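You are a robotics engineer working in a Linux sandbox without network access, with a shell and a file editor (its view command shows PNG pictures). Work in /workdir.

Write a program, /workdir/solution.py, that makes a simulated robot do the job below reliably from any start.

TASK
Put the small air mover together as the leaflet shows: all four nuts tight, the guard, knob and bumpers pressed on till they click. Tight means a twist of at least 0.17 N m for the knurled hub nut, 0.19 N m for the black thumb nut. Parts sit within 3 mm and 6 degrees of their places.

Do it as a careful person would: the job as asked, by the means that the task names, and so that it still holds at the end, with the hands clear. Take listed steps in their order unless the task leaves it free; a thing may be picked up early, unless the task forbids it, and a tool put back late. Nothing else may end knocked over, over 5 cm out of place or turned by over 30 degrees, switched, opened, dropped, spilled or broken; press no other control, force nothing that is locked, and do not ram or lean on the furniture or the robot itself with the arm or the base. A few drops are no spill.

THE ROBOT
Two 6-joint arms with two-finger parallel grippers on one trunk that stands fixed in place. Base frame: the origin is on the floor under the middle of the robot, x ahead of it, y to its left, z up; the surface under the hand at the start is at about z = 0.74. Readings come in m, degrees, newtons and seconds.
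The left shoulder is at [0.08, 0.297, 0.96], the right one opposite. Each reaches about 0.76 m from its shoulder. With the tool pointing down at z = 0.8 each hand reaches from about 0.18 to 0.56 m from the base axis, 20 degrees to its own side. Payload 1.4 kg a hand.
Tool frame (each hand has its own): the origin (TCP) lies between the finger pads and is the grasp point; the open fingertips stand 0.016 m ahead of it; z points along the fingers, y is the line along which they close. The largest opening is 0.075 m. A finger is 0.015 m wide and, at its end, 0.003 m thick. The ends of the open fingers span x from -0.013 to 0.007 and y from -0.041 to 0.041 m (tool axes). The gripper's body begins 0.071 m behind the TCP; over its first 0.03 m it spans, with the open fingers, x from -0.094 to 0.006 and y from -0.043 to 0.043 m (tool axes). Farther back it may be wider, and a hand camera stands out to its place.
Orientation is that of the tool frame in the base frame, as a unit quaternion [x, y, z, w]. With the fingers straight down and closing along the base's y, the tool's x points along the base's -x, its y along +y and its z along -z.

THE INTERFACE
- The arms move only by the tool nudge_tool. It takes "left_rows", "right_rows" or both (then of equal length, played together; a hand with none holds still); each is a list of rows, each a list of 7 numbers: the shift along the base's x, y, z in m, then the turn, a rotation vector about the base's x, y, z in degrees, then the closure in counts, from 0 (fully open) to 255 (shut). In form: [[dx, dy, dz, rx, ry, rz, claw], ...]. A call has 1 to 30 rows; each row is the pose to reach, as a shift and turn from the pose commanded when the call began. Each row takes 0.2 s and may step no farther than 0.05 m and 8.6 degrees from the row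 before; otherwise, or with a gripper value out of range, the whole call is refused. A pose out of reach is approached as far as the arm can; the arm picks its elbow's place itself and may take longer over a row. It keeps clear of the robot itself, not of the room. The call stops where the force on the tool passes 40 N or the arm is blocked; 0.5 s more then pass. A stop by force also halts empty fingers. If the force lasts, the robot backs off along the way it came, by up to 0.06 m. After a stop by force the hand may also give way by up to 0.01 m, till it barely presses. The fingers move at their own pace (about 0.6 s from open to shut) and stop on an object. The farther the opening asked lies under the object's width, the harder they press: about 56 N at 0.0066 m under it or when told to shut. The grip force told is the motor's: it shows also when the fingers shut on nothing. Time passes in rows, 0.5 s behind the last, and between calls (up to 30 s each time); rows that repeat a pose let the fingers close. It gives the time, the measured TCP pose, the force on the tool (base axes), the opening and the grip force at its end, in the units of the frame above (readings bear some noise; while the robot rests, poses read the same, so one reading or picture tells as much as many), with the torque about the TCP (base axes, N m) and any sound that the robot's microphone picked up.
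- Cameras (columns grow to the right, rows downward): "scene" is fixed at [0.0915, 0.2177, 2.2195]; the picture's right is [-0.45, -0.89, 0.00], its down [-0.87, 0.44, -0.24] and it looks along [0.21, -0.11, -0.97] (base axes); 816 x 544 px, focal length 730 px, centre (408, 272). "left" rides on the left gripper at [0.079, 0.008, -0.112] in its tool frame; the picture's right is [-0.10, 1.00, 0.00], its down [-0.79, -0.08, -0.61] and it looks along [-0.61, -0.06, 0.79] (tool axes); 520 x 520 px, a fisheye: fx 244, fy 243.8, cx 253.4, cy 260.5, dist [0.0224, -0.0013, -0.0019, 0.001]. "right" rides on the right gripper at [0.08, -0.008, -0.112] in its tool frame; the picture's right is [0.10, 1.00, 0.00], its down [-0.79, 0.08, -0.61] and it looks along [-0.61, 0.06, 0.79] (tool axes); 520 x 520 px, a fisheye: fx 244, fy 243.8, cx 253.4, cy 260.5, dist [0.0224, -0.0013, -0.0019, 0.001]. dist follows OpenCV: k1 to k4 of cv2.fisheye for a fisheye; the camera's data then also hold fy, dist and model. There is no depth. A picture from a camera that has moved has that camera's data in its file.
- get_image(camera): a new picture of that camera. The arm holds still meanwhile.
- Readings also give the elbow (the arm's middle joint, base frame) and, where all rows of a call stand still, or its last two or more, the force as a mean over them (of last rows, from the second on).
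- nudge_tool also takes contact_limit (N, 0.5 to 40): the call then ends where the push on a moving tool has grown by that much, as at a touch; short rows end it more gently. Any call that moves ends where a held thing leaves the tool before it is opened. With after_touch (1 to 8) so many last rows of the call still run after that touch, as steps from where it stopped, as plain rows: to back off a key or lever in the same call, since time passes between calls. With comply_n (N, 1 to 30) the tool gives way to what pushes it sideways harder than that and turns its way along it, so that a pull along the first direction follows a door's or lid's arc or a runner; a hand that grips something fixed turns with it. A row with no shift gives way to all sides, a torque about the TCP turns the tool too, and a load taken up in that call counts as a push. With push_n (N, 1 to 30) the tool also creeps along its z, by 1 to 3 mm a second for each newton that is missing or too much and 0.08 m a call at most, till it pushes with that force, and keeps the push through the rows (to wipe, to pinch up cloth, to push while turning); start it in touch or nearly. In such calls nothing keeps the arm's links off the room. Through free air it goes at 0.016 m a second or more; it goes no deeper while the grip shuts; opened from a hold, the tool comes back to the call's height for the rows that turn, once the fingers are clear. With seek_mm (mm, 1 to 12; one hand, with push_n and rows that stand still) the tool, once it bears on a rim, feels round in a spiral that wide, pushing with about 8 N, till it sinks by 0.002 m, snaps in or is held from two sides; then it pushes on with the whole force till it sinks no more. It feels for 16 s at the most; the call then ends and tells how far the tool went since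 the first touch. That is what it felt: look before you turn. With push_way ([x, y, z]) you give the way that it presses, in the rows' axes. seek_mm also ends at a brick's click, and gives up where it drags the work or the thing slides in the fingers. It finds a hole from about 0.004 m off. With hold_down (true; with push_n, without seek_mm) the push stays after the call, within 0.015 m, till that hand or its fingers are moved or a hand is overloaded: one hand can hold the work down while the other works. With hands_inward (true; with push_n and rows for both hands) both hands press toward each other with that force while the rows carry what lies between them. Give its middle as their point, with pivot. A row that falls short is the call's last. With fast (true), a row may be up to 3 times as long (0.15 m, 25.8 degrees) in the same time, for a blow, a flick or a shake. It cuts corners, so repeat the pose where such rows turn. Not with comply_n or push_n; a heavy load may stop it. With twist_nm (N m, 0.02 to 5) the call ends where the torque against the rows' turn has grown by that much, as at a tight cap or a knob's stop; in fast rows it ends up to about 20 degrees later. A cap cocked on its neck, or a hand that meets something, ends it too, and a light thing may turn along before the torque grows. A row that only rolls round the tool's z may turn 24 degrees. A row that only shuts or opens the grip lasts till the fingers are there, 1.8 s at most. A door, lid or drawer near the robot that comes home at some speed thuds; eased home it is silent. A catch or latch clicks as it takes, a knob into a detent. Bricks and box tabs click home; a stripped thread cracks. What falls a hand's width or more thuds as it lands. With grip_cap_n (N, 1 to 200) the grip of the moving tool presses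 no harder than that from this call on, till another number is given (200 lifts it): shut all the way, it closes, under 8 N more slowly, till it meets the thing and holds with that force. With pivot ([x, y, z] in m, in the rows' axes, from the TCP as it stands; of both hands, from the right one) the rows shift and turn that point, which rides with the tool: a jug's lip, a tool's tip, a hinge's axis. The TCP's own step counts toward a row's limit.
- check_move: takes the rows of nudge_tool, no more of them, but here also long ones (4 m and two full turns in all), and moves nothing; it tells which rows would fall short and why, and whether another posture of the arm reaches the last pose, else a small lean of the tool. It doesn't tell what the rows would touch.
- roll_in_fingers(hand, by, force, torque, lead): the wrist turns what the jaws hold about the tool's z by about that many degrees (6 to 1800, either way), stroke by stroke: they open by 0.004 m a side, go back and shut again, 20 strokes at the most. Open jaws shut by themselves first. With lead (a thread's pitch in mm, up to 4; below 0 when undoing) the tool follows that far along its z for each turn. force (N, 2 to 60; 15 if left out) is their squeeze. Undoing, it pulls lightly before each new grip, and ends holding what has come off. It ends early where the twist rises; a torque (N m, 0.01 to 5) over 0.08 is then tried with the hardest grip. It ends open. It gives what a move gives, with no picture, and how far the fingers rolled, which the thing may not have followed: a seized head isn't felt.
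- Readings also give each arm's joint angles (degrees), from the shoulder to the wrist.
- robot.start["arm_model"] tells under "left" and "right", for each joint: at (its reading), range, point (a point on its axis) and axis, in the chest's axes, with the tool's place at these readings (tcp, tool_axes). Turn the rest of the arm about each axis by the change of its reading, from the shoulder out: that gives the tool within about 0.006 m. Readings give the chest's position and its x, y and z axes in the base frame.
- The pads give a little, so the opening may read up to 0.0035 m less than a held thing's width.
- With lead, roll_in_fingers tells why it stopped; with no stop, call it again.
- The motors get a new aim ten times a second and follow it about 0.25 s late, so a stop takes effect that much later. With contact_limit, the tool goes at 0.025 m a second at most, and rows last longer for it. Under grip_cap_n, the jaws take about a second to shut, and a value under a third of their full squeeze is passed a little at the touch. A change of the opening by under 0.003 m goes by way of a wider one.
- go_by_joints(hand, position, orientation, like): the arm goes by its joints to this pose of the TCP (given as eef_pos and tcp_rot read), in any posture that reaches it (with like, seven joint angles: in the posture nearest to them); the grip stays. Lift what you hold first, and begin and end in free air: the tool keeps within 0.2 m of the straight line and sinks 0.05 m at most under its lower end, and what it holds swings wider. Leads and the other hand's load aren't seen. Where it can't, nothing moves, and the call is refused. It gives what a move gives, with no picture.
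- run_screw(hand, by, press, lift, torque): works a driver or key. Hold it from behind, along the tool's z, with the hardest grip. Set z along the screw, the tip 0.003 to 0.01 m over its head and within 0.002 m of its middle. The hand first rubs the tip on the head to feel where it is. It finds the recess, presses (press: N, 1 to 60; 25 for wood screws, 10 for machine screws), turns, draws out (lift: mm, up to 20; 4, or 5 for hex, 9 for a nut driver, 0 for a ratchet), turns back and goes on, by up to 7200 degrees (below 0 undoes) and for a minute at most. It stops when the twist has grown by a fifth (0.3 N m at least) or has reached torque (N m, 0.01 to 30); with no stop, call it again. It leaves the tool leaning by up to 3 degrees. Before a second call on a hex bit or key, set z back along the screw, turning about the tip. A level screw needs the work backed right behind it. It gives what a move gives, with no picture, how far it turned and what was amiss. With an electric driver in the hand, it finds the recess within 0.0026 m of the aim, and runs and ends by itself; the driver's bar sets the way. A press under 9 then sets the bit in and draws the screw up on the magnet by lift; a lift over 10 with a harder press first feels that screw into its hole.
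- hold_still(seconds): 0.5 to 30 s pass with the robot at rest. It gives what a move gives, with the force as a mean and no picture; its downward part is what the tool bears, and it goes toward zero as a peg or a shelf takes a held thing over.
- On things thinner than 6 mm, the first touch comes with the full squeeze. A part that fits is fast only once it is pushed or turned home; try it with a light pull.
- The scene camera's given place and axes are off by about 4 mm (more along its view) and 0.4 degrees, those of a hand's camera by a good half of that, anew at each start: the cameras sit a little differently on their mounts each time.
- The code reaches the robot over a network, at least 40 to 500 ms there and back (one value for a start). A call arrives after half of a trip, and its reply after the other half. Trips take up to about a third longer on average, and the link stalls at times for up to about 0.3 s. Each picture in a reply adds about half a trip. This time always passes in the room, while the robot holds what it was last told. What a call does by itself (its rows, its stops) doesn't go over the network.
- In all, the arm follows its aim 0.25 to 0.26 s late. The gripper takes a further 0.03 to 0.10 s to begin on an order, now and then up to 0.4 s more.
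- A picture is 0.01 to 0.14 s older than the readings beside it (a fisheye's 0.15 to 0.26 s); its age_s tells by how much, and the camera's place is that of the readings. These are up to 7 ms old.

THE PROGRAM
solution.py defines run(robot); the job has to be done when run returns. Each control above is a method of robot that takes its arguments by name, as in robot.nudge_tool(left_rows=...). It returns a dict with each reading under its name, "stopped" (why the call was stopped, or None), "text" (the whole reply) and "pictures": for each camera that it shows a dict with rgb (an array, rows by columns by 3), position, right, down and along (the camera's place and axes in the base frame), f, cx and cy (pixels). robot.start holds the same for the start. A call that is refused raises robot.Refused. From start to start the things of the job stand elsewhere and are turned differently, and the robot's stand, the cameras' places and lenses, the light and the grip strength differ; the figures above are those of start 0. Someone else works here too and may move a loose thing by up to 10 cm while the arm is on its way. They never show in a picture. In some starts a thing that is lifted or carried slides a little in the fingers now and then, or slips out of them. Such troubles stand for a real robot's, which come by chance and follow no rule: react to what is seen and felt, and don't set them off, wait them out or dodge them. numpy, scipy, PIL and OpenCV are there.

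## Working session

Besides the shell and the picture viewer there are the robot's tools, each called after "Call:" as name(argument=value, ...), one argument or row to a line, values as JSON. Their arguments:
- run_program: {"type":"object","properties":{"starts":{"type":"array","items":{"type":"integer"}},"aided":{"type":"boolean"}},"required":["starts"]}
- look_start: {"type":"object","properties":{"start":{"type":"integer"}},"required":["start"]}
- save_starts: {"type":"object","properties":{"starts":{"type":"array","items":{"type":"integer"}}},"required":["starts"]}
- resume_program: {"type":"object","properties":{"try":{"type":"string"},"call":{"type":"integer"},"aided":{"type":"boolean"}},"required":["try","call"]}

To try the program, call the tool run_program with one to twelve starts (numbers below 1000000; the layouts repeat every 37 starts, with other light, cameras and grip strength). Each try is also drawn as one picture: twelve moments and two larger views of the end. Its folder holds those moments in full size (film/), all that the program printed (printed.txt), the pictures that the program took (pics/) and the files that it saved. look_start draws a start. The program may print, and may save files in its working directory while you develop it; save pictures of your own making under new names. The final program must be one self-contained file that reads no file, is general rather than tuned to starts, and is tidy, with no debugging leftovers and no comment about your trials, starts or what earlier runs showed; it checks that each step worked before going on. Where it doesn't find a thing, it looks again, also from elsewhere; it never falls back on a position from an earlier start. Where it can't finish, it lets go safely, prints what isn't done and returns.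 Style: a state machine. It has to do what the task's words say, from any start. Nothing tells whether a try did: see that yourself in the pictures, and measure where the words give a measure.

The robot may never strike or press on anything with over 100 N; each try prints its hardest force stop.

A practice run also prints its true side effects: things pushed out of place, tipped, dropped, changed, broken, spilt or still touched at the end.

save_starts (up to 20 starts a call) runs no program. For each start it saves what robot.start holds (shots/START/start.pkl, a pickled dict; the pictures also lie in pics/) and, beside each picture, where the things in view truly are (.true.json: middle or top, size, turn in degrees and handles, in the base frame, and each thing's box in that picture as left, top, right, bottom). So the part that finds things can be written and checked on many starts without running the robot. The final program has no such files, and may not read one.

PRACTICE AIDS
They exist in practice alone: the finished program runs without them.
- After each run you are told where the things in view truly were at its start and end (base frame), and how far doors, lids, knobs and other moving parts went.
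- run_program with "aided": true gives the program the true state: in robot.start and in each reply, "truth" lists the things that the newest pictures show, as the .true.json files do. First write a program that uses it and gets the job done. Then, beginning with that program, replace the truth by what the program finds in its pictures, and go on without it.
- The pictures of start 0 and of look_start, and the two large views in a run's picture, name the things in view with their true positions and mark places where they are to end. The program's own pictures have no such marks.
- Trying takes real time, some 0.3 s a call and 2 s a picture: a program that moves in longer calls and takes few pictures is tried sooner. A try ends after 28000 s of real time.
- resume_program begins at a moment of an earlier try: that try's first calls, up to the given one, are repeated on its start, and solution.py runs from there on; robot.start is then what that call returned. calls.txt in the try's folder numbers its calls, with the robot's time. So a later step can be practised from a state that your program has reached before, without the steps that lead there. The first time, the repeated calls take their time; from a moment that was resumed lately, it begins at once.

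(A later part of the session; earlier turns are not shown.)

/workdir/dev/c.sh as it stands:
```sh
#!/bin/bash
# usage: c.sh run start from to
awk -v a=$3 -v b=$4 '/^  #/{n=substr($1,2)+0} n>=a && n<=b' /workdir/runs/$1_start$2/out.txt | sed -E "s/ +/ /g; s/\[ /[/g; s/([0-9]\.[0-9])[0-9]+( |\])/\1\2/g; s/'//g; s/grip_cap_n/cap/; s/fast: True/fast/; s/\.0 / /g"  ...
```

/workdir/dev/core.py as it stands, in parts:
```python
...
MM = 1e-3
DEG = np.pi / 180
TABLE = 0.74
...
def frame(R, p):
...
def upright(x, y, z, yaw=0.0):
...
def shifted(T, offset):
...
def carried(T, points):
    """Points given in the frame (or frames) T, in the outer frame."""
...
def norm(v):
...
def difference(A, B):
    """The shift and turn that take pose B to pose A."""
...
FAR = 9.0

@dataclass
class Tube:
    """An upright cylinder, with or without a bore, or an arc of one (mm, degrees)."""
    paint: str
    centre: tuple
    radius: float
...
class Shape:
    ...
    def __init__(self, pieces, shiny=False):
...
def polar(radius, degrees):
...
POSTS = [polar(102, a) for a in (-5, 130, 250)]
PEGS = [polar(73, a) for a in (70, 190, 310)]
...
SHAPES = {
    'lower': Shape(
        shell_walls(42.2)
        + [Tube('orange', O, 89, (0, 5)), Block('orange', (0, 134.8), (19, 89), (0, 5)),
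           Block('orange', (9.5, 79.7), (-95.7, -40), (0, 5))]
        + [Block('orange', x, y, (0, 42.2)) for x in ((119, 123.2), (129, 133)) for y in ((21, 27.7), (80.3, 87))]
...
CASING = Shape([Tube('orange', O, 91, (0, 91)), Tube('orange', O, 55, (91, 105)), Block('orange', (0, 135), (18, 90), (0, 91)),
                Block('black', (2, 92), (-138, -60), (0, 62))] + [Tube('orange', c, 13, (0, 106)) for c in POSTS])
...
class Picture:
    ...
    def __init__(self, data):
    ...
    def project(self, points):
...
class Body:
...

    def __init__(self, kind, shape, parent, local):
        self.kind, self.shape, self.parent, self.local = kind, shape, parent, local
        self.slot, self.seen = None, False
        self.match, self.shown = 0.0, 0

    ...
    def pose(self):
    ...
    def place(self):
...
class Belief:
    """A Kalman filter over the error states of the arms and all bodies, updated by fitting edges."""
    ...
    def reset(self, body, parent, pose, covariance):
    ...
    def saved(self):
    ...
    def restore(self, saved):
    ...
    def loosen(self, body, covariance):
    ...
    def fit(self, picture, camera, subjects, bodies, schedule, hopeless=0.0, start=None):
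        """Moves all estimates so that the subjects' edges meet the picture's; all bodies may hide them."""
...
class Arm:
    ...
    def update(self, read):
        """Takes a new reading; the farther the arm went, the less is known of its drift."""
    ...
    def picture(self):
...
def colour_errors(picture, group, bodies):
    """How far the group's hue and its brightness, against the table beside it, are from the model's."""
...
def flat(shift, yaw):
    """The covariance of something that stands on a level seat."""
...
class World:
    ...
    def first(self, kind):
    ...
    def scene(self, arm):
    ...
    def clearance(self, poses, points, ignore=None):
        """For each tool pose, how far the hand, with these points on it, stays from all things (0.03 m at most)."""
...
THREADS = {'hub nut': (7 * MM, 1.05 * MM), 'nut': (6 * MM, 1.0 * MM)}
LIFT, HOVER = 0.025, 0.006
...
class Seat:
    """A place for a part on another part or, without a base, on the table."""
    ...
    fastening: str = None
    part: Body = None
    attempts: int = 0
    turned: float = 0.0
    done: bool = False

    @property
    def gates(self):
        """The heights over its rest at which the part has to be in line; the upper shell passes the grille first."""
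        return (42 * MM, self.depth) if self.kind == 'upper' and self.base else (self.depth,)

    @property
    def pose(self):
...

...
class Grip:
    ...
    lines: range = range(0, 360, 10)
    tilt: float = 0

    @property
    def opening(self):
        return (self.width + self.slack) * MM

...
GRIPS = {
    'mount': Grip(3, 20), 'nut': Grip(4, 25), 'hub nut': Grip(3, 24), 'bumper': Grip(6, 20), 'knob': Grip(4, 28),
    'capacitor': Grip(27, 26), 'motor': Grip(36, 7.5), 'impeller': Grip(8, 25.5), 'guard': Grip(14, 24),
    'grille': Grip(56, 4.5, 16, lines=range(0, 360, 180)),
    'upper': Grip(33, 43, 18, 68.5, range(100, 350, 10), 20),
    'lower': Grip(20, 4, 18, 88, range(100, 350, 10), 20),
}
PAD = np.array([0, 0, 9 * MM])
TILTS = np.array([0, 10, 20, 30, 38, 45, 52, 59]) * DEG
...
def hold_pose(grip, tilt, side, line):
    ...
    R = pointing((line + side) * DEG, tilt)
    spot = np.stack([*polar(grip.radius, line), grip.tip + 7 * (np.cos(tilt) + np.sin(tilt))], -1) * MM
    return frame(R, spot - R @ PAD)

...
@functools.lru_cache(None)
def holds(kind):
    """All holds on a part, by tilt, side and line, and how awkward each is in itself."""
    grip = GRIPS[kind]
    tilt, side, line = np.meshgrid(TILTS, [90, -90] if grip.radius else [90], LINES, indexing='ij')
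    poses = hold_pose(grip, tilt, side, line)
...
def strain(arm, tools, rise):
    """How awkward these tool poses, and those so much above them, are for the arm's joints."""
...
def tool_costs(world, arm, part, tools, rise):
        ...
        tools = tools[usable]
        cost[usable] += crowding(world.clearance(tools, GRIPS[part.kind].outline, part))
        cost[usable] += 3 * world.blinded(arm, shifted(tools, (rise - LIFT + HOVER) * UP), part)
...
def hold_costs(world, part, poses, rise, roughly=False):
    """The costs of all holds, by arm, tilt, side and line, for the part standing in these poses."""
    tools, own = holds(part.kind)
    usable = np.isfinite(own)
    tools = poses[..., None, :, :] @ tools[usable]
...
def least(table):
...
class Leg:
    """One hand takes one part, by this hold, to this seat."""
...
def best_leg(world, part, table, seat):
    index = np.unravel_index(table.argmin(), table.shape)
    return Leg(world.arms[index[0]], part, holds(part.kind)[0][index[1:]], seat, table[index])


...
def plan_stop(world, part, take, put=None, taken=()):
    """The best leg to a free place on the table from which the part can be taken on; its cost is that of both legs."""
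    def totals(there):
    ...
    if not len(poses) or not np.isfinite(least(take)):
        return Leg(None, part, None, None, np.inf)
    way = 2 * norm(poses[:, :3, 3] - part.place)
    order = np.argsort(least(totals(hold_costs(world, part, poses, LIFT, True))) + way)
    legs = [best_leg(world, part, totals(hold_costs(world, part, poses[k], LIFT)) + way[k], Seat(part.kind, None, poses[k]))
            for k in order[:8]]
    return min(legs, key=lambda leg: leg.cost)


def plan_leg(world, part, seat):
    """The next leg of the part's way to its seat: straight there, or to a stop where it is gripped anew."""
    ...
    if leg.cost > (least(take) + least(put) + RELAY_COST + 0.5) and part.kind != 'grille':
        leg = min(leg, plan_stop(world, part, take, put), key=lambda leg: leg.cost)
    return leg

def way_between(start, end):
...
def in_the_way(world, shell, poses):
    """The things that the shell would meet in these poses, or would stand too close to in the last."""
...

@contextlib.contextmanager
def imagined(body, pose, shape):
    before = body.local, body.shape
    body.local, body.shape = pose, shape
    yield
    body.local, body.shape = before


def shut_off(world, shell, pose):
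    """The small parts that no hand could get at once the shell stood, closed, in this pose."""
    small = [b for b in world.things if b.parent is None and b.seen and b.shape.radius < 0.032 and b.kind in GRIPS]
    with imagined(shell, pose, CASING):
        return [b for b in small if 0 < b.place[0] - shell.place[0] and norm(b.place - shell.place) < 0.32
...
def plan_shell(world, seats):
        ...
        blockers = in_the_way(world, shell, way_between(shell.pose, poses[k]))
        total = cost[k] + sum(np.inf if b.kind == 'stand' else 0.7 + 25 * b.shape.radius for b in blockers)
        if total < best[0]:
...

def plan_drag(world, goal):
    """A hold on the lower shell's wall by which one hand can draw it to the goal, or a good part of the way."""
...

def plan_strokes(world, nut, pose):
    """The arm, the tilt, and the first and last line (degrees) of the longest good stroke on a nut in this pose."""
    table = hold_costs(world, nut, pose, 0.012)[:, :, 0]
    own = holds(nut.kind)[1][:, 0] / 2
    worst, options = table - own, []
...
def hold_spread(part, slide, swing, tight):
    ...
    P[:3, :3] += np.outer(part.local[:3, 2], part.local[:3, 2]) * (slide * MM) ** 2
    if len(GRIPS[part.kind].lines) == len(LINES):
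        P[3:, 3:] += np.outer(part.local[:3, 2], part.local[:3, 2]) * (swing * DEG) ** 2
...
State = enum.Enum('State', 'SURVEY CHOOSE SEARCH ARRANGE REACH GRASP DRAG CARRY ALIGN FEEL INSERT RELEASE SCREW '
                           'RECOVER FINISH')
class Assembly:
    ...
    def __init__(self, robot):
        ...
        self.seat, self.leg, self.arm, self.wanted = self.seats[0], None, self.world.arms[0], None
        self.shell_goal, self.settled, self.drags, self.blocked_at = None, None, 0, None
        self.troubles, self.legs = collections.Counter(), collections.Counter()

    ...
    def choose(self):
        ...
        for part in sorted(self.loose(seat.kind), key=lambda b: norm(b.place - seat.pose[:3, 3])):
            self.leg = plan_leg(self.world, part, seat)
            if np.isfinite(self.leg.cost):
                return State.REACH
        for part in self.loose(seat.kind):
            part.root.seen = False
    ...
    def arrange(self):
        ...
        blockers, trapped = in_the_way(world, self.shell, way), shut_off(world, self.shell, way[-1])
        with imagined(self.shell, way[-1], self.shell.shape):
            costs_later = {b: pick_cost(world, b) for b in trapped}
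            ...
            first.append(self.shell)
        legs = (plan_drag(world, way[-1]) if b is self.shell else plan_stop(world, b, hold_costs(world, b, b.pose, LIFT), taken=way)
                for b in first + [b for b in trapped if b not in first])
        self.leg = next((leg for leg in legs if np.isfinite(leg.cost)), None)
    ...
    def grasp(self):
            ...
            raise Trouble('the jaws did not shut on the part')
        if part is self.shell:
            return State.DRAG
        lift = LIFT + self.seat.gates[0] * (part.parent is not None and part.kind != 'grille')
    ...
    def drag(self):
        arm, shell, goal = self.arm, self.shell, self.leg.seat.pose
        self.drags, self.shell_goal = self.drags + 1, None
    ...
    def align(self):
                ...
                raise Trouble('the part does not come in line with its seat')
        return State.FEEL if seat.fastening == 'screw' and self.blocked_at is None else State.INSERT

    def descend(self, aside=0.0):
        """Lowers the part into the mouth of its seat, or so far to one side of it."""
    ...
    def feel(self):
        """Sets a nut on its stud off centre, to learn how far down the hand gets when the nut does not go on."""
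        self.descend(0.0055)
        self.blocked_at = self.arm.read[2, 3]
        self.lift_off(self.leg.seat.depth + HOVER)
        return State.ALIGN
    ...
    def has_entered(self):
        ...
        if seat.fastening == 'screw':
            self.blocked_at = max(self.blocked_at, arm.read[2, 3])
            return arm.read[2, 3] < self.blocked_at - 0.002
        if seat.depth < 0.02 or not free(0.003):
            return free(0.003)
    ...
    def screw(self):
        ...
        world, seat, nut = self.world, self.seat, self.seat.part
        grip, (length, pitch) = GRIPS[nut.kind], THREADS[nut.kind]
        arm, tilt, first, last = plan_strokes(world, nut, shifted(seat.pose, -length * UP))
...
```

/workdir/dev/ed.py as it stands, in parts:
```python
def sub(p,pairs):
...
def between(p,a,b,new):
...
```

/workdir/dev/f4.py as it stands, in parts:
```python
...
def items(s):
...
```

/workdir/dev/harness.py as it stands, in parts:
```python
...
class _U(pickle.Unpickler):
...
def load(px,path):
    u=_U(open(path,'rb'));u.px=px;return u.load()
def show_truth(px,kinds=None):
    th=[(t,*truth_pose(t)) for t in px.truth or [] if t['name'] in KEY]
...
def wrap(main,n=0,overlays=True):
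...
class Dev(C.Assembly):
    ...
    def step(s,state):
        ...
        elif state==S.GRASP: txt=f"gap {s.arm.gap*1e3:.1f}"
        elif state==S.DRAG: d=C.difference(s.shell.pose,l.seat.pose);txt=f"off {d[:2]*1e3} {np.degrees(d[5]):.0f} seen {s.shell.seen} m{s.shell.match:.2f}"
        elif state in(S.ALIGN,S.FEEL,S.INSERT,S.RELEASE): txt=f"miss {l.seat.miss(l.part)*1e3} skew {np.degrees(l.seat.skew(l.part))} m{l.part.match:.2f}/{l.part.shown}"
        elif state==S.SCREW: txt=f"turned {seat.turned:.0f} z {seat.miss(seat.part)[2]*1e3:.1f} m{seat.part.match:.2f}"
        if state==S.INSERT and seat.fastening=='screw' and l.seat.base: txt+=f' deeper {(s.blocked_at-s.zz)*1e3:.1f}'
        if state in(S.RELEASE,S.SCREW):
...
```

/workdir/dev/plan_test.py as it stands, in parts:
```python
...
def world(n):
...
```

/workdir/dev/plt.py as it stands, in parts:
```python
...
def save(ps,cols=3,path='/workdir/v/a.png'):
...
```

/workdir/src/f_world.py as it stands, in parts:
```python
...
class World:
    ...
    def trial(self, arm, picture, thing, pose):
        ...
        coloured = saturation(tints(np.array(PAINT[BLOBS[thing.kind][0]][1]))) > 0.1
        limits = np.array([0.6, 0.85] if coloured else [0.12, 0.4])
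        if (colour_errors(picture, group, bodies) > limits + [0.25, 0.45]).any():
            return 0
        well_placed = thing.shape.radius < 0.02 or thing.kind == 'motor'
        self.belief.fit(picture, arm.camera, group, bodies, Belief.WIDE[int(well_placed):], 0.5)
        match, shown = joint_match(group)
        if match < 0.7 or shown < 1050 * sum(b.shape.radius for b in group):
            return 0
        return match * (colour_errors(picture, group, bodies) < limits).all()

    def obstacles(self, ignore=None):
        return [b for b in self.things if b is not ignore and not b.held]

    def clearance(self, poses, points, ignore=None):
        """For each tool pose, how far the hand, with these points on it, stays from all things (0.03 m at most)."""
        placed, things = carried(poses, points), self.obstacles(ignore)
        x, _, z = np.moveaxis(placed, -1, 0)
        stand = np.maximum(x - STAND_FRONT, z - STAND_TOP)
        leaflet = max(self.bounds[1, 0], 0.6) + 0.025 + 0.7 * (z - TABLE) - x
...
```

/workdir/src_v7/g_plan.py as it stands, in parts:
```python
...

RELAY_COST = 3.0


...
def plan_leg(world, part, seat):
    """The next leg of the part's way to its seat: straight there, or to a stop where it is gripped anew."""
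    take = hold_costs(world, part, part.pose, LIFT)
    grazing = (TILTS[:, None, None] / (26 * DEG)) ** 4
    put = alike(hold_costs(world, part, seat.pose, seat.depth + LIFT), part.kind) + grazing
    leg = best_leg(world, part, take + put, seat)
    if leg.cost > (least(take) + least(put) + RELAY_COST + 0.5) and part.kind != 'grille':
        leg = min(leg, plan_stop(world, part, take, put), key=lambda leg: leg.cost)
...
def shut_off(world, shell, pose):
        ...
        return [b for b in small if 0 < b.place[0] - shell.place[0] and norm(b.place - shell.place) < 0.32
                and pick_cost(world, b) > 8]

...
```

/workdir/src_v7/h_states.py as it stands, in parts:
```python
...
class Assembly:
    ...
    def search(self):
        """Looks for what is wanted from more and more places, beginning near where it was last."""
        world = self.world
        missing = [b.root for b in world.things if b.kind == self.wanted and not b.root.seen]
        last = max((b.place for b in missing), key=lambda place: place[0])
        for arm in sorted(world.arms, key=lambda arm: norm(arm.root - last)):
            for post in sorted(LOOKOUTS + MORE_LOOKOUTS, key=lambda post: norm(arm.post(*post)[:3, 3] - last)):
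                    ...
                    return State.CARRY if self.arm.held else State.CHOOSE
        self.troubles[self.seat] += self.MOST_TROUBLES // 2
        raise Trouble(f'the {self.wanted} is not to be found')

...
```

```bash
cd /workdir/dev; ./c.sh 020 28 128 229 | grep -v look | cut -c1-135 | awk '/@/ || /[34]r /' | head -70
```

```text
@ 126-129 t228+3 cpu3 hub nut ALIGN miss [0.2 -0.2 9.0] skew [0.2 0. ] m0.77/32
 #132 t236 r 4r [-0 -0 9.7] 0d c218 -> [434.7 3.6 853.1] F[0.6 0.5 -3. ] Mz0 g22.6/54 
@ 129-132 t231+5 cpu0 hub nut FEEL miss [-2 1.3 8.3] skew [0.9 0. ] m0.77/32
 #134 t239 r 3r [1.2 1.6 2.7] 2d c218 -> [435.4 4.1 857.5] F[-0.4 0. -2.2] Mz-0 g22.6/55 
@ 132-137 t236+5 cpu4 hub nut ALIGN miss [0.7 1 10.9] skew [0.3 0. ] m0.68/31
 #140 t246 r 4r [-2.6 -2.1 12.8] 1d c218 -> [437.2 0.5 856.4] F[-0.9 -1.2 -2.8] Mz-0 g22.6/54 
@ 137-140 t241+5 cpu0 hub nut INSERT miss [0.7 -1.2 10.4] skew [0.1 0. ] m0.68/31 deeper 0.7
@ 140-143 t246+3 cpu3 hub nut ALIGN miss [1.8 0.8 11.2] skew [0.1 0. ] m0.64/31
 #146 t254 r 4r [0.7 0.5 16.1] 1d c218 -> [437. 1. 855.5] F[-0.5 1.4 -3.4] Mz0 g22.6/55 
@ 143-146 t249+5 cpu0 hub nut INSERT miss [0.5 0.1 9.9] skew [0.5 0. ] m0.64/31 deeper 0.0
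@ 146-149 t254+3 cpu3 hub nut ALIGN miss [-0.3 -1 11.2] skew [0.2 0. ] m0.74/31
 #152 t261 r 4r [-2.6 -2.1 12.5] 1d c218 -> [434.3 1.5 856.5] F[0.6 0.3 -2.5] Mz0 g22.6/55 
@ 149-152 t256+5 cpu0 hub nut INSERT miss [-2.2 -0 10.4] skew [0.8 0. ] m0.74/31 deeper 0.4
@ 152-155 t261+3 cpu3 hub nut ALIGN miss [0.8 0.4 12.7] skew [0.2 0. ] m0.68/31
@ 155-156 t264+3 cpu0 hub nut INSERT BAD miss [0.2 0.5 -1.9] skew [0.2 0. ] m0.68/31 deeper 0.9
@ 156-158 t267+2 cpu0 hub nut RECOVER 
@ 158-159 t269+4 cpu0 hub nut CARRY 
@ 159-162 t273+3 cpu3 hub nut ALIGN miss [-0.3 2.7 10.8] skew [0.3 0. ] m0.55/31
 #165 t281 r 3r [0.6 0.6 11.7] 0d c218 -> [433. 3.8 857.5] F[5.8 5.6 -0.1] Mz0 g22.6/55 
@ 162-165 t276+5 cpu0 hub nut FEEL miss [-6.1 0.7 10.8] skew [1.1 0. ] m0.55/31
 #167 t284 r 3r [4.3 1.7 -3.5] 1d c218 -> [435.8 3. 856.5] F[-5.2 -3.2 -1.3] Mz-0 g22.6/55 
 #169 t286 r 3r [4.5 -0.1 1.9 ] 1d c218 -> [442.1 6. 858.8] F[-7.3 -5.6 -1.4] Mz-0 g22.6/55 
 #171 t288 r 3r [-3.3 -2.9 -1.6] 1d c218 -> [438.7 3.9 856.1] F[1.9 2.2 0.7] Mz-0 g22.6/54 
@ 165-172 t281+7 cpu4 hub nut ALIGN miss [-0.3 2 8.6] skew [0.1 0. ] m0.63/29
 #175 t293 r 4r [0.7 0.6 12.6] 0d c218 -> [439.8 2.8 856.7] F[1.8 1.9 -3.1] Mz0 g22.6/56 
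@ 172-175 t288+5 cpu0 hub nut INSERT miss [0.8 0.7 9.1] skew [0.4 0. ] m0.63/29 deeper 1.5
 #177 t296 r 3r [3.7 -1.4 1.7] 2d c218 -> [440.6 0.1 859.5] F[5.1 4.6 -0.5] Mz-0 g22.6/55 
@ 175-180 t293+5 cpu4 hub nut ALIGN miss [-0.3 -2 10.3] skew [0 0. ] m0.66/31
 #183 t303 r 3r [-0 -0 6. ] 0d c218 -> [442. -2.7 857.3] F[-3.9 -2.1 -1.6] Mz0 g22.6/55 
@ 180-183 t298+5 cpu0 hub nut INSERT miss [1.7 -4.2 9.3 ] skew [0.2 0. ] m0.66/31 deeper 0.0
 #185 t305 r 3r [-1.9 2.2 -2.2] 2d c218 -> [440.5 1.1 858.3] F[-7.2 -6.5 -1.3] Mz0 g22.6/55 
 #189 t309 r 3r [2.1 2.2 2.7] 0d c218 -> [439.8 3.3 859.2] F[-0.6 -0.9 -1.3] Mz0 g22.6/55 
@ 183-190 t303+6 cpu4 hub nut ALIGN miss [0.5 0.8 11.3] skew [0.2 0. ] m0.64/30
 #193 t314 r 4r [0.3 0.3 14.1] 0d c218 -> [440.8 5.5 857.5] F[-1.3 -1. -2.5] Mz0 g22.2/55 
@ 190-193 t309+5 cpu0 hub nut INSERT miss [1.8 2.6 9.8] skew [0.1 0. ] m0.64/30 deeper 1.6
@ 193-196 t314+3 cpu3 hub nut ALIGN miss [-0.2 0.7 12.2] skew [0.3 0. ] m0.57/29
@ 196-197 t317+3 cpu0 hub nut INSERT BAD miss [1 -0.2 -0.0] skew [0.3 0. ] m0.57/29 deeper 0.8
@ 197-199 t320+2 cpu0 hub nut RECOVER 
@ 199-200 t322+4 cpu0 hub nut CARRY 
@ 200-202 t326+3 cpu2 hub nut ALIGN miss [0.2 -1.1 5.3] skew [0.3 0. ] m0.85/29
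 #203 t330 r 3r [2 0.6 -6.8] 1d c218 -> [323.3 -154.9 761.9] F[-3.2 -2.6 7.5] Mz0 g22.2/55 
@ 202-203 t329+1 cpu0 hub nut INSERT miss [-0.3 -0.7 -0.9] skew [0 0. ] m0.85/29
@ 203-207 t330+3 cpu1 hub nut RELEASE miss [-0.3 -1 -0. ] skew [0. 0.] m0.84/42
@ 207-207 t334+0 cpu0 hub nut CHOOSE hub nut l20 cost 2.6 from [0.3 -0.1] to seat dyaw 105
 #208 t339 r 14r [-60.2 -314.3 170.0] 65d c126 -> [262.5 -471.5 961.3] F[1.1 0.9 -2.7] Mz-0 g37.6/0 
@ 207-210 t334+11 cpu0 hub nut REACH 
 #214 t350 l 4r [-0.7 1.3 29.4] 0d c218 -> [319.7 -154.3 786.7] F[1.3 -0.8 -3.1] Mz-0 g22.6/55 
@ 210-214 t344+6 cpu1 hub nut GRASP gap 22.6
@ 214-215 t350+3 cpu0 hub nut CARRY 
 #219 t358 l 3r [-1.1 5.4 7.1] 1d c218 -> [434.3 2.7 852.5] F[5.2 -4.5 -1.6] Mz0 g22.6/55 
@ 215-220 t353+6 cpu4 hub nut ALIGN miss [-0.3 -1.2 10.5] skew [0.3 0. ] m0.74/30
 #223 t363 l 3r [-0 0 6. ] 0d c218 -> [437.6 1.8 850.3] F[-0.3 1.7 -2. ] Mz-0 g22.9/54 
@ 220-223 t358+5 cpu0 hub nut FEEL miss [2.1 -2.7 9. ] skew [0.3 0. ] m0.74/30
 #225 t366 l 3r [-2.3 -2.8 3.0] 2d c218 -> [434.4 3.6 852.9] F[4.2 -3.5 -1.8] Mz-0 g22.6/55 
@ 223-226 t363+3 cpu3 hub nut ALIGN miss [-0 -0.3 10.0] skew [0.4 0. ] m0.67/30
@ 226-229 t366+4 cpu1 hub nut INSERT miss [0.2 -0.7 -1.0] skew [0 0. ] m0.68/32 deeper 3.0
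```

```bash
cd /workdir/dev; export OMP_NUM_THREADS=1 OPENBLAS_NUM_THREADS=1
grep -h 'CHOOSE upper' ../runs/01[789]_*/out.txt ../runs/020_*/out.txt | awk '{print $8,$10,$12,$13,$14,$15,$16}' | sort -k2 -n -r | head -12
cat > /tmp/e1.py <<'EOF'
from ed import *
sub('src/g_plan.py',[
("""@dataclass
class Grip:
    \"\"\"How a part is held (mm, degrees): how low the fingertips go, how wide it is there, how much wider the jaws
    open, how far from its axis they sit, the lines they may close along, and the tool's best tilt.\"\"\"
""","""@dataclass(frozen=True)
class Grip:
    \"\"\"How a part is held (mm, degrees): how low the fingertips go, how wide it is there, how much wider the jaws
    open, how far from the centre they sit, the lines they may close along, and the tool's best tilt.\"\"\"
"""),
("""    tilt: float = 0

    @property
    def opening""","""    tilt: float = 0
    centre: tuple = O

    @property
    def opening"""),
("""PAD = np.array([0, 0, 9 * MM])""","""EARS = [Grip(36, 25.6, centre=post) for post in POSTS]
PAD = np.array([0, 0, 9 * MM])"""),
("""    spot = np.stack([*polar(grip.radius, line), grip.tip + 7 * (np.cos(tilt) + np.sin(tilt))], -1) * MM
    return frame(R, spot - R @ PAD)""","""    spot = np.stack([*polar(grip.radius, line), 7 * (np.cos(tilt) + np.sin(tilt))], -1) + [*grip.centre, grip.tip]
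    return frame(R, spot * MM - R @ PAD)"""),
("""def holds(kind):
    \"\"\"All holds on a part, by tilt, side and line, and how awkward each is in itself.\"\"\"
    grip = GRIPS[kind]
""","""def holds(kind, grip):
    \"\"\"All holds on a part, by tilt, side and line, and how awkward each is in itself.\"\"\"
"""),
("GRIPS[part.kind].outline","part.grip.outline"),
("    tools, own = holds(part.kind)\n","    tools, own = holds(part.kind, part.grip)\n"),
("""    part: Body
    hold: np.ndarray
    seat: Seat
    cost: float

    @property
    def grip(self):
        return GRIPS[self.part.kind]

""","""    part: Body
    grip: Grip
    hold: np.ndarray
    seat: Seat
    cost: float

"""),
("""    return Leg(world.arms[index[0]], part, holds(part.kind)[0][index[1:]], seat, table[index])
""","""    return Leg(world.arms[index[0]], part, part.grip, holds(part.kind, part.grip)[0][index[1:]], seat, table[index])


NO_LEG = Leg(None, None, None, None, None, np.inf)


def cheapest(legs):
    return min(legs, key=lambda leg: leg.cost, default=NO_LEG)
"""),
("        return Leg(None, part, None, None, np.inf)\n","        return NO_LEG\n"),
("""    legs = [best_leg(world, part, totals(hold_costs(world, part, poses[k], LIFT)) + way[k], Seat(part.kind, None, poses[k]))
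            for k in order[:8]]
    return min(legs, key=lambda leg: leg.cost)
""","""    return cheapest(best_leg(world, part, totals(hold_costs(world, part, poses[k], LIFT)) + way[k], Seat(part.kind, None, poses[k]))
                    for k in order[:8])


def plan_aside(world, part, taken):
    return plan_stop(world, part, hold_costs(world, part, part.pose, LIFT), taken=taken)
"""),
("""        leg = min(leg, plan_stop(world, part, take, put), key=lambda leg: leg.cost)
""","""        leg = cheapest([leg, plan_stop(world, part, take, put)])
"""),
("""def imagined(body, pose, shape):
    before = body.local, body.shape
    body.local, body.shape = pose, shape
    yield
    body.local, body.shape = before
""","""def imagined(body, **changes):
    before = dict(vars(body))
    vars(body).update(changes)
    yield
    vars(body).update(before)
"""),
("b.shape.radius < 0.032 and b.kind in GRIPS]\n    with imagined(shell, pose, CASING):","b.shape.radius < 0.032 and b.grip]\n    with imagined(shell, local=pose, shape=CASING):"),
("holds(nut.kind)[1]","holds(nut.kind, nut.grip)[1]"),
("sum(np.inf if b.kind == 'stand' else 0.7 + 25 * b.shape.radius for b in blockers)","clearing_cost(blockers)"),
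("""@contextlib.contextmanager
def imagined""","""def clearing_cost(things):
    return sum(np.inf if b.kind in ('stand', 'lower') else 0.7 + 25 * b.shape.radius for b in things)


@contextlib.contextmanager
def imagined"""),
])
between('src/g_plan.py','def plan_drag','def plan_strokes','''def plan_drag(world, shell, goal, grip):
    """A hold on the shell by which one hand can draw it to the goal, or a good part of the way."""
    way = way_between(shell.pose, goal)
    pull = (goal[:3, 3] - shell.place) @ shell.pose[:3, :3]
    spots = holds(shell.kind, grip)[0][..., :2, 3]
    trailing = norm(pull) - spots @ pull[:2] / norm(spots)
    with imagined(shell, grip=grip):
        tables = hold_costs(world, shell, way, LIFT)
        return cheapest(best_leg(world, shell, tables[:n + 1].max(0) + tables[0] + 10 * trailing + 1.5 * (6 - n),
                                 Seat(shell.kind, None, way[n])) for n in (6, 4, 2))


def plan_fetch(world, shell):
    """The next leg in drawing the upper shell, where no hand can lift it, nearer by one of its ears."""
    options = []
    for length, heading in itertools.product((0.04, 0.07, 0.1, 0.13), range(100, 261, 20)):
        way = way_between(shell.pose, shifted(shell.pose, [*polar(length, heading), 0]))
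        blockers = in_the_way(world, shell, way)
        cost = least(hold_costs(world, shell, way[-1], LIFT, bool(blockers))) + 3 * clearing_cost(blockers) + 10 * length
        if np.isfinite(cost):
            options.append((cost, way, blockers))
    legs = (plan_aside(world, blockers[0], way) if blockers else cheapest(plan_drag(world, shell, way[-1], ear) for ear in EARS)
            for _, way, blockers in sorted(options, key=lambda option: option[0]))
    return next((leg for leg in legs if np.isfinite(leg.cost)), NO_LEG)


''')
sub('src/c_vision.py',[("""    def __init__(self, kind, shape, parent, local):
        self.kind, self.shape, self.parent, self.local = kind, shape, parent, local
""","""    def __init__(self, kind, shape, parent, local):
        self.kind, self.shape, self.parent, self.local, self.grip = kind, shape, parent, local, GRIPS.get(kind)
""")])
sub('src/h_states.py',[
("len(GRIPS[part.kind].lines)","len(part.grip.lines)"),
("""            self.leg = plan_leg(self.world, part, seat)
""","""            self.leg = plan_leg(self.world, part, seat)
            if part.kind == 'upper' and np.isinf(self.leg.cost):
                self.leg = plan_fetch(self.world, part)
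"""),
("imagined(self.shell, way[-1], self.shell.shape)","imagined(self.shell, local=way[-1])"),
("""        legs = (plan_drag(world, way[-1]) if b is self.shell else plan_stop(world, b, hold_costs(world, b, b.pose, LIFT), taken=way)
""","""        legs = (plan_drag(world, b, way[-1], b.grip) if b is self.shell else plan_aside(world, b, way)
"""),
("""        if part is self.shell:
            return State.DRAG""","""        if part is self.shell or leg.grip in EARS:
            return State.DRAG"""),
("arm, shell, goal = self.arm, self.shell, self.leg.seat.pose","arm, shell, goal = self.arm, self.leg.part, self.leg.seat.pose"),
("grip, (length, pitch) = GRIPS[nut.kind], THREADS[nut.kind]","grip, (length, pitch) = nut.grip, THREADS[nut.kind]"),
("self.shell_goal, self.settled, self.drags, self.blocked_at = None, None, 0, None","self.shell_goal, self.settled, self.drags, self.blocked_at = None, None, 0, []"),
("        self.blocked_at = None\n","        self.blocked_at = []\n"),
("and self.blocked_at is None else","and len(self.blocked_at) % 3 == 0 else"),
("""        self.descend(0.0055)
        self.blocked_at = self.arm.read[2, 3]
""","""        self.descend(0.0062 * (-1) ** len(self.blocked_at))
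        self.blocked_at.append(self.arm.read[2, 3])
"""),
("""            self.blocked_at = max(self.blocked_at, arm.read[2, 3])
            return arm.read[2, 3] < self.blocked_at - 0.002
""","""            self.blocked_at.append(arm.read[2, 3])
            return arm.read[2, 3] < max(self.blocked_at) - 0.002
"""),
])
sub('dev/harness.py',[("(s.blocked_at-s.zz)","(max(s.blocked_at)-s.zz)"),
("    u=_U(open(path,'rb'));u.px=px;return u.load()\n","""    u=_U(open(path,'rb'));u.px=px;o=u.load()
    if isinstance(o,tuple) and hasattr(o[0],'world'):
        A=o[0]
        for b in A.world.belief.nodes:
            if isinstance(b,C.Body) and not hasattr(b,'grip'): b.grip=C.GRIPS.get(b.kind)
        if A.leg and not hasattr(A.leg,'grip'): A.leg.grip=A.leg.part.grip
        if not isinstance(A.blocked_at,list): A.blocked_at=[] if A.blocked_at is None else [A.blocked_at]
    return o
"""),
("d=C.difference(s.shell.pose,l.seat.pose);txt=f\"off {d[:2]*1e3} {np.degrees(d[5]):.0f} seen {s.shell.seen} m{s.shell.match:.2f}\"","d=C.difference(l.part.pose,l.seat.pose);txt=f\"off {d[:2]*1e3} {np.degrees(d[5]):.0f} seen {l.part.seen} m{l.part.match:.2f}\"")])
EOF
PYTHONPATH=. python /tmp/e1.py; python build.py
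cat > t40.py <<'EOF'
from harness import *
from core import *
A,st=load(None,'../runs/020_start26/snap/0390.pkl');w=A.world;u=w.first('upper')
print(st,u.seen,[(b.kind,b.place[:2]) for b in w.things if b.parent is None])
t=time.time();l=plan_leg(w,u,A.seats[8]);print(A.seats[8].kind,l.cost)
l=plan_fetch(w,u);print(time.time()-t,l.cost)
if l.part: print(l.part.kind,l.arm.name,np.degrees(np.arccos(-l.hold[2,2])),(l.part.pose@l.hold)[:3,3],l.seat.pose[:3,3],l.grip)
with imagined(u,local=l.seat.pose): l=plan_leg(w,u,A.seats[8]);print(l.cost,l.seat.base,np.degrees(np.arccos(-l.hold[2,2])))
EOF
python t40.py
```

```text
l45 10.8 [0.7 0.19] to [0.64 0.18]
l38 7.5 [0.7 0.2] to seat dyaw
l38 7.4 [0.69 0.2 ] to seat
l38 7.0 [0.7 0.26] to [0.49 0.25]
l38 7.0 [0.68 0.19] to seat dyaw
l38 6.7 [0.68 0.18] to [0.61 0.22]
l38 6.5 [0.67 0.18] to [0.61 0.22]
l30 6.1 [0.67 0.38] to [0.46 0.35]
l30 5.8 [0.65 0.38] to [0.58 0.36]
l30 5.3 [0.65 0.29] to [0.62 0.27]
l20 4.6 [0.54 0.26] to [0.51 0.28]
l30 4.3 [0.59 0.24] to seat dyaw
State.CHOOSE True [('lower', array([ 0.46, -0.09])), ('upper', array([0.75, 0.17])), ('guard', array([ 0.6 , -0.66])), ('stand', array([ 0.68, -0.53])), ('nut', array([ 0.47, -0.29])), ('nut', array([0.4 , 0.13])), ('nut', array([0.43, 0.06])), ('bumper', array([0.5 , 0.05])), ('bumper', array([0.38, 0.04])), ('bumper', array([0.46, 0.31]))]
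grille inf
3.8903322219848633 infTraceback (most recent call last):
  File "/workdir/dev/t40.py", line 8, in <module>
    with imagined(u,local=l.seat.pose): l=plan_leg(w,u,A.seats[8]);print(l.cost,l.seat.base,np.degrees(np.arccos(-l.hold[2,2])))
                          ^^^^^^^^^^^
AttributeError: 'NoneType' object has no attribute 'pose'
```

```bash
cd /workdir/dev; export OMP_NUM_THREADS=1 OPENBLAS_NUM_THREADS=1
cat > t40.py <<'EOF'
from harness import *
from core import *
A,st=load(None,'../runs/020_start26/snap/0390.pkl');w=A.world;u=w.first('upper');print(w.bounds)
for e in EARS:
    tools,own=holds('upper',e);T=u.pose@tools
    print(carried(u.pose,np.array([[*e.centre,45]])*MM),np.isfinite(own).sum((1,2)))
    s=strain(w.arms[0],T,LIFT)+own;print(np.isfinite(s).sum((1,2)))
    ok=np.isfinite(s)
    if ok.any():
        c=w.clearance(T[ok],e.outline,u);print(np.sort(c)[::-1][:10]*1e3,np.degrees(np.arccos(-T[ok][:,2,2]))[np.argsort(-c)[:10]],s[ok][np.argsort(-c)[:10]])
for length, heading in itertools.product((0.04, 0.07, 0.1, 0.13), range(140, 221, 40)):
    way = way_between(u.pose, shifted(u.pose, [*polar(length, heading), 0]))
    b = in_the_way(w, u, way);print(length,heading,[x.kind for x in b],least(hold_costs(w, u, way[-1], LIFT, bool(b))))
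EOF
python t40.py
```

```text
[[ 0.37 -0.71]
 [ 0.87  0.32]]
[[0.74 0.27 0.79]] [4 4 6 4 4 3 2 3]
[0 0 0 0 0 0 0 0]
[[0.69 0.09 0.78]] [4 4 4 6 6 3 3 5]
[0 0 0 0 0 0 0 0]
[[0.85 0.16 0.79]] [3 4 4 5 4 1 3 4]
[0 0 0 0 0 0 0 0]
0.04 140 [] 3.6011530779202836
0.04 180 [] 3.2508325428072213
0.04 220 [] 4.689729679327058
0.07 140 [] 1.7235474096577725
0.07 180 [] 1.3087917848609454
0.07 220 [] 3.0364173422144067
0.1 140 [] 1.0420868639320848
0.1 180 [] 0.6423833097893183
0.1 220 [] 1.4564195520178909
0.13 140 [] 0.575689973492799
0.13 180 [] 0.46171915144832754
0.13 220 [] 1.1478857704309777
```

```bash
cd /workdir/dev; export OMP_NUM_THREADS=1 OPENBLAS_NUM_THREADS=1
cat > /tmp/e1.py <<'EOF'
from ed import *
sub('src/g_plan.py',[("EARS = [Grip(36, 25.6, centre=post) for post in POSTS]","PEG_GRIPS = [Grip(48.5, 7.5, centre=peg) for peg in PEGS]"),
("nearer by one of its ears","nearer by one of its pegs"),
("plan_drag(world, shell, way[-1], ear) for ear in EARS","plan_drag(world, shell, way[-1], grip) for grip in PEG_GRIPS")])
sub('src/h_states.py',[("in EARS","in PEG_GRIPS")])
EOF
PYTHONPATH=. python /tmp/e1.py; python build.py
cat > t40.py <<'EOF'
from harness import *
from core import *
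A,st=load(None,'../runs/020_start26/snap/0390.pkl');w=A.world;u=w.first('upper');seat=[s for s in A.seats if s.kind=='upper'][0]
for e in PEG_GRIPS:
    tools,own=holds('upper',e);T=u.pose@tools
    print(carried(u.pose,np.array([[*e.centre,45]])*MM),np.isfinite(own).sum((1,2)))
    s=strain(w.arms[0],T,LIFT)+own;print(np.isfinite(s).sum((1,2)))
t=time.time();l=plan_fetch(w,u);print(time.time()-t,l.cost)
if l.part: print(l.part.kind,l.arm.name,np.degrees(np.arccos(-l.hold[2,2])),(l.part.pose@l.hold)[:3,3],l.seat.pose[:3,3],l.grip)
with imagined(u,local=l.seat.pose): l=plan_leg(w,u,seat);print(l.cost,l.seat.base,np.degrees(np.arccos(-l.hold[2,2])))
# other yaws
for yaw in range(0,120,20):
    with imagined(u,local=u.pose@upright(0,0,0,yaw*DEG)):
        l=plan_fetch(w,u);print(yaw,plan_leg(w,u,seat).cost,l.cost,l.part and (l.part.kind,np.degrees(np.arccos(-l.hold[2,2])),l.seat.pose[:2,3]))
EOF
python t40.py
```

```text
[[0.68 0.18 0.79]] [26 27 31 28 30 30 26 21]
[ 0  0  0  0  4  8 10 11]
[[0.78 0.1  0.78]] [26 26 31 31 32 32 24 20]
[0 0 0 0 0 0 0 0]
[[0.8  0.23 0.79]] [26 26 31 31 32 32 24 19]
[0 0 0 0 0 0 0 0]
2.3334927558898926 2.6410351803769263
upper left 45.0 [0.67 0.18 0.8 ] [0.65 0.17 0.74] Grip(tip=48.5, width=7.5, slack=14, radius=0, lines=range(0, 360, 10), tilt=0, centre=(np.float64(24.967470462773825), np.float64(68.5975613173713)))
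6.788946957099961 None 38.00000000000001
0 inf 2.6410351803769263 ('upper', np.float64(45.0), array([0.65, 0.17]))
20 21.46792313541325 2.879001491813883 ('upper', np.float64(45.0), array([0.66, 0.2 ]))
40 20.54064762756516 3.492224377658031 ('upper', np.float64(52.0), array([0.65, 0.17]))
60 21.64603739824818 3.8466141589469314 ('upper', np.float64(52.0), array([0.66, 0.2 ]))
80 18.404457494352446 3.0533031174680083 ('upper', np.float64(45.0), array([0.66, 0.2 ]))
100 17.955291877500645 2.6752830453022622 ('upper', np.float64(45.0), array([0.66, 0.2 ]))
```

```bash
cd /workdir/dev; export OMP_NUM_THREADS=1 OPENBLAS_NUM_THREADS=1
cat > f6.py <<'EOF'
from f4 import *
def job(s):
    out=[]
    for d,W,arm,p in items(s):
        bs=[b for b in W.things if b.kind in('nut','bumper')]
        for b in bs: W.belief.reset(b,None,upright(-FAR,0,TABLE),flat(1,1));b.seen=False
        sv=W.belief.saved()
        for k,T in d['truth']:
            if k not in('nut','bumper'): continue
            T=upright(*T[:2,3],TABLE);p.pose=arm.camera.pose;px=p.project(T[:3,3]+[0,0,.01]);dist=norm(T[:3,3]-p.pose[:3,3])
            if not(dist<.44 and norm(px-260)<245): continue
            r=[s,d['n'],k=='nut',dist]
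            for h in('nut','bumper'):
                b=W.first(h);W.belief.reset(b,None,T,flat(30,12));b.seen=True;sc=W.scene(arm)
                W.belief.fit(p,arm.camera,[b],sc,Belief.WIDE[1:],.5);r+=[b.match,b.shown,1050*b.shape.radius,*colour_errors(p,[b],sc)];W.belief.restore(sv)
            out.append(r)
    return out
from multiprocessing import Pool
R=np.array(sum(Pool(2).map(job,[0,1,2,3,6,8,10,12,13,15,18,19],1),[]),float);np.save('../tmp/f6.npy',R)
for nut in(1,0):
    X=R[R[:,2]==nut];own,riv=(X[:,4:9],X[:,9:14]) if nut else (X[:,9:14],X[:,4:9])
    ok=lambda h:(h[:,0]>=.7)&(h[:,1]>=h[:,2])&(h[:,3]<.12)
    print('nut' if nut else 'bumper',len(X),'own ok',ok(own).sum(),'rival ok',ok(riv).sum())
    print(' own bright',np.percentile(own[ok(own),4],[10,50,75,90,97,100]))
    print(' own-riv match',np.percentile((own-riv)[ok(own),0],[0,3,10,25,50]))
    for x,a,b in zip(X,own,riv):
        if ok(b[None])[0] and b[4]<.6: print('  ',x[:4],a[[0,1,4]],b[[0,1,4]])
EOF
python f6.py 2>&1 | tail -50
```

```text
/workdir/dev/f6.py:25: RuntimeWarning: invalid value encountered in subtract
  print(' own-riv match',np.percentile((own-riv)[ok(own),0],[0,3,10,25,50]))
nut 65 own ok 57 rival ok 16
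 own bright [0.06 0.13 0.17 0.28 0.38 0.49]
 own-riv match [-0.03  0.09  0.11  0.14  0.19]
   [ 2.   25.    1.    0.43] [ 0.86 48.    0.39] [ 0.78 27.    0.23]
   [ 6.   11.    1.    0.31] [ 0.86 47.    0.19] [ 0.71 19.    0.34]
   [10.   10.    1.    0.39] [ 0.87 48.    0.19] [ 0.76 26.    0.38]
   [10.   32.    1.    0.27] [ 0.8  47.    0.07] [ 0.83 18.    0.44]
   [15.    8.    1.    0.34] [ 0.87 50.    0.06] [ 0.75 24.    0.57]
   [18.  10.   1.   0.4] [ 0.85 48.    0.01] [ 0.72 26.    0.56]
   [19.   9.   1.   0.3] [ 0.86 47.    0.1 ] [ 0.77 19.    0.43]
bumper 58 own ok 55 rival ok 0
 own bright [0.01 0.04 0.07 0.09 0.09 0.1 ]
 own-riv match [0.23 0.27 0.33 0.39 0.43]
```

```bash
cd /workdir/dev; export OMP_NUM_THREADS=1 OPENBLAS_NUM_THREADS=1
cat > /tmp/e1.py <<'EOF'
from ed import *
sub('src/f_world.py',[("""        limits = np.array([0.6, 0.85] if coloured else [0.12, 0.4])
""","""        limits = np.array([0.6, 0.85] if coloured else [0.12, 0.55 if thing.kind == 'nut' else 0.4])
"""),
("""            return 0
        return match * (colour_errors(picture, group, bodies) < limits).all()
""","""            return 0
        if thing.kind == 'bumper' and self.match_as(arm, picture, thing, SHAPES['nut']) > match - 0.1:
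            return 0
        return match * (colour_errors(picture, group, bodies) < limits).all()

    def match_as(self, arm, picture, thing, shape):
        \"\"\"How well another shape would fit in the thing's place.\"\"\"
        saved = self.belief.saved()
        thing.shape = shape
        self.belief.loosen(thing, flat(30, 12))
        self.belief.fit(picture, arm.camera, [thing], self.scene(arm), Belief.WIDE[1:])
        match = thing.match
        self.belief.restore(saved)
        picture.pose = arm.camera.pose
        return match
""")])
sub('src/h_states.py',[("""            if part.kind == 'upper' and np.isinf(self.leg.cost):
                self.leg = plan_fetch(self.world, part)
""",""),
("""        self.troubles[self.seat] += self.MOST_TROUBLES // 2
""","""        for thing in world.things:
            thing.seen &= thing.parent is not None or thing.shape.radius > 0.025
        self.troubles[self.seat] += self.MOST_TROUBLES // 2
"""),
("""        \"\"\"Looks for what is wanted from more and more places, beginning near where it was last.\"\"\"
""","""        \"\"\"Looks for what is wanted from more and more places, beginning near where it was last.

        If that fails, it may have been taken for another small thing, so all of these are to be found anew.
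        \"\"\"
""")])
sub('src/g_plan.py',[("""    take = hold_costs(world, part, part.pose, LIFT)
    grazing""","""    take = hold_costs(world, part, part.pose, LIFT)
    fetch = plan_fetch(world, part) if part.kind == 'upper' and least(take) > HARD_PICK else NO_LEG
    if fetch is not NO_LEG:
        return fetch
    grazing"""),
("RELAY_COST = 3.0\n","RELAY_COST, HARD_PICK = 3.0, 8.0\n"),
("and pick_cost(world, b) > 8]","and pick_cost(world, b) > HARD_PICK]"),
("""        cost = least(hold_costs(world, shell, way[-1], LIFT, bool(blockers))) + 3 * clearing_cost(blockers) + 10 * length
        if np.isfinite(cost):
            options.append((cost, way, blockers))
""","""        cost = least(hold_costs(world, shell, way[-1], LIFT, bool(blockers)))
        if cost < HARD_PICK / 2 and np.isfinite(clearing_cost(blockers)):
            options.append((cost + 3 * clearing_cost(blockers) + 10 * length, way, blockers))
"""),
("where no hand can lift it, nearer","where it is hard to lift, nearer")])
EOF
PYTHONPATH=. python /tmp/e1.py; python build.py; python w27.py 2>&1 | cut -c1-200 | head -8; python f4.py bumper | head -2;  python f4.py nut | head -2
cat > /workdir/solution.py <<'EOF'
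import sys;sys.path.insert(0,'/workdir/dev')
from harness import *
def main(px):
    A,st=load(px,'/workdir/runs/020_start26/snap/0390.pkl');A.skip=False;A.limit=px.last['clock']+150
    A.run(st)
run=wrap(main,390,True)
EOF
```

```text
2 l nut guess [0.53 0.  ] fit [ 0.54 -0.  ] r0.86 m0.86/48 [0.01 0.43] d0.42 [192. 186. 175.]
4 [('nut', np.float64(0.86), 50, array([0.01, 0.33], dtype=float32))]
15 [('nut', np.float64(0.86), 50, array([0.01, 0.21], dtype=float32))]
34 [('nut', np.float64(0.86), 40, array([0.01, 0.38], dtype=float32))]
36 [('nut', np.float64(0.84), 13, array([0.01, 0.49], dtype=float32))]
38 [('nut', np.float64(0.86), 47, array([0.  , 0.22], dtype=float32))]
false 117
0:.. 1:YY 2:YYYY.Y 3:.YYYYY.. 6:.YY.Y.Y 8:YY.Y 10:..YYYY 12:YY 13:.YY.YYY.. 15:YYY..Y 18:.Y 19:YY cpu 0.2029682920357144
false 148
0:YY 1:Y.YY 2:YY.YYYYY 3:YYYY.Y 6:YYYY.Y 8:YYY 10:YYYYYYY 12:YYYY 13:.Y....Y. 15:YYYYYY.Y 18:YYY 19:YY cpu 0.16449167973770493
```

Call:
resume_program(
  try="020_start26",
  call=390,
)

```text
start 26: the program ran to its end; ended at 809 s after 104 calls; force stops 0; side effects: none; picture: runs/021_start26/film.png
truly, at the start (base frame, m): lower fan shell middle [0.583, -0.147, 0.792], turned 10.0 degrees; rubber motor mount middle [0.512, 0.101, 0.747], turned 7.0 degrees; rubber motor mount middle [0.492, 0.175, 0.747], turned 63.0 degrees; rubber motor mount middle [0.578, 0.045, 0.747], turned -12.0 degrees; fan motor middle [0.47, -0.366, 0.771], turned -75.0 degrees; white impeller middle [0.638, -0.425, 0.754], turned -62.0 degrees; green capacitor middle [0.407, -0.479, 0.763], turned -17.0 degrees; snout grille middle [0.685, -0.535, 0.784], turned -90.0 degrees; upper fan shell middle [0.759, 0.192, 0.771], turned 103.0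 degrees; knurled hub nut middle [0.416, -0.636, 0.747], turned 127.0 degrees; inlet guard middle [0.604, -0.659, 0.753], turned 124.0 degrees; yellow speed knob middle [0.42, 0.213, 0.749], turned 138.0 degrees; black thumb nut middle [0.434, 0.06, 0.748], turned -17.0 degrees; black thumb nut middle [0.398, -0.043, 0.748], turned -125.0 degrees; black thumb nut middle [0.42, -0.157, 0.748], turned -157.0 degrees; rubber bumper middle [0.463, 0.304, 0.749], turned -111.0 degrees
truly, at the end (base frame, m): lower fan shell middle [0.466, -0.127, 0.792], turned -37.0 degrees; fan motor middle [0.469, -0.086, 0.792], turned -38.0 degrees; white impeller middle [0.462, -0.095, 0.803], turned -37.0 degrees; green capacitor middle [0.412, -0.201, 0.779], turned 60.0 degrees; snout grille middle [0.596, -0.127, 0.786], turned -37.0 degrees; upper fan shell middle [0.476, -0.115, 0.815], turned -37.0 degrees; knurled hub nut middle [0.463, -0.095, 0.819], turned 144.0 degrees; inlet guard middle [0.604, -0.659, 0.753], turned 124.0 degrees; yellow speed knob middle [0.45, -0.23, 0.783], turned -38.0 degrees; black thumb nut middle [0.405, 0.124, 0.748], turned -70.0 degrees; black thumb nut middle [0.539, -0.163, 0.845], turned 174.0 degrees; rubber bumper middle [0.498, 0.048, 0.749], turned -55.0 degrees; rubber bumper middle [0.38, 0.039, 0.749], turned -101.0 degrees
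Not done: nut (not tight), nut, nut, bumper, bumper, bumper, guard
@ 493-494 t804+5 cpu0 nut FINISH 
END calls 494 real 341 cpu 39
```

```bash
cd /workdir/dev; grep -v '^ *#' ../runs/021_start26/out.txt | cut -c1-150
```

```text
@ 390-390 t651+0 cpu3 upper CHOOSE upper l45 cost 2.6 from [0.75 0.17] to [0.65 0.17] dyaw 0
@ 390-393 t651+12 cpu0 upper REACH 
@ 393-396 t663+4 cpu0 upper GRASP gap 6.7
@ 396-402 t667+9 cpu0 upper DRAG off [-0.85  0.66] -0 seen True m0.84
@ 402-402 t676+0 cpu1 upper CHOOSE upper l38 cost 6.8 from [0.65 0.17] to [0.54 0.16] dyaw -73
@ 402-404 t676+3 cpu0 upper REACH 
@ 404-409 t679+6 cpu0 upper GRASP gap 40.8
@ 409-410 t685+4 cpu0 upper CARRY 
@ 410-412 t689+4 cpu1 upper ALIGN miss [ 0.28 -2.39  8.5 ] skew [ 0.39 -0.07] m0.80/277
@ 412-413 t692+1 cpu0 upper INSERT miss [-0.96 -0.21  0.64] skew [0.25 0.05] m0.80/277
@ 413-417 t694+4 cpu1 upper RELEASE miss [-0.52  0.03  0.09] skew [0.05 0.06] m0.75/434
@ 417-417 t698+0 cpu0 upper CHOOSE upper l20 cost 1.2 from [0.54 0.16] to seat dyaw -67
@ 417-419 t698+5 cpu1 upper REACH 
@ 419-424 t702+7 cpu1 upper GRASP gap 40.5
@ 424-425 t709+4 cpu0 upper CARRY 
@ 425-432 t713+8 cpu4 upper ALIGN miss [ 0.56  0.44 26.22] skew [0.16 0.21] m0.76/497
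@ 432-435 t721+4 cpu1 upper INSERT miss [-0.64  0.74  1.17] skew [ 0.49 -0.06] m0.80/405
@ 435-439 t725+5 cpu1 upper RELEASE miss [-0.31  0.96  0.  ] skew [0.34 0.07] m0.80/469
@ 439-439 t730+0 cpu0 nut CHOOSE nut r20 cost 1.6 from [ 0.47 -0.29] to seat dyaw -17
@ 439-442 t730+10 cpu1 nut REACH 
@ 442-446 t739+6 cpu1 nut GRASP gap 23.1
@ 446-447 t746+2 cpu0 nut CARRY 
@ 447-450 t748+3 cpu2 nut ALIGN miss [ 0.03 -0.15 12.2 ] skew [0.27 0.  ] m0.85/27
@ 450-453 t751+5 cpu0 nut FEEL miss [ 0.75  0.91 13.45] skew [0.96 0.  ] m0.85/27
@ 453-458 t756+5 cpu3 nut ALIGN miss [-0.35  0.78 11.24] skew [0.18 0.  ] m0.86/28
@ 458-461 t761+5 cpu0 nut INSERT miss [ 2.3  -0.76 10.46] skew [0.28 0.  ] m0.86/28 deeper 1.6
@ 461-464 t766+2 cpu2 nut ALIGN miss [ 2.01  0.08 12.47] skew [0.15 0.  ] m0.86/28
@ 464-467 t768+5 cpu0 nut INSERT miss [ 1.78 -1.04 11.6 ] skew [0.22 0.  ] m0.86/28 deeper 1.6
@ 467-470 t773+2 cpu3 nut ALIGN miss [-1.42 -0.49 10.1 ] skew [0.24 0.  ] m0.86/28
@ 470-473 t775+5 cpu0 nut FEEL miss [ 0.5  -8.28 12.54] skew [0.3 0. ] m0.86/28
@ 473-478 t781+5 cpu4 nut ALIGN miss [-0.74 -0.41 10.97] skew [0.23 0.  ] m0.86/25
@ 478-481 t786+5 cpu0 nut INSERT miss [-3.19 -0.92  9.53] skew [0.63 0.  ] m0.86/25 deeper 0.3
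@ 481-486 t791+5 cpu3 nut ALIGN miss [ 0.88  0.26 12.81] skew [0.17 0.  ] m0.86/28
@ 486-489 t796+4 cpu1 nut INSERT miss [ 1.29 -0.25 -1.51] skew [0.26 0.  ] m0.84/27 deeper 5.2
@ 489-493 t799+5 cpu1 nut RELEASE miss [ 0.92 -0.37  0.  ] skew [0.6 0. ] m0.84/47
@ LIMIT
Not done: nut (not tight), nut, nut, bumper, bumper, bumper, guard
@ 493-494 t804+5 cpu0 nut FINISH 
END calls 494 real 341 cpu 39
```

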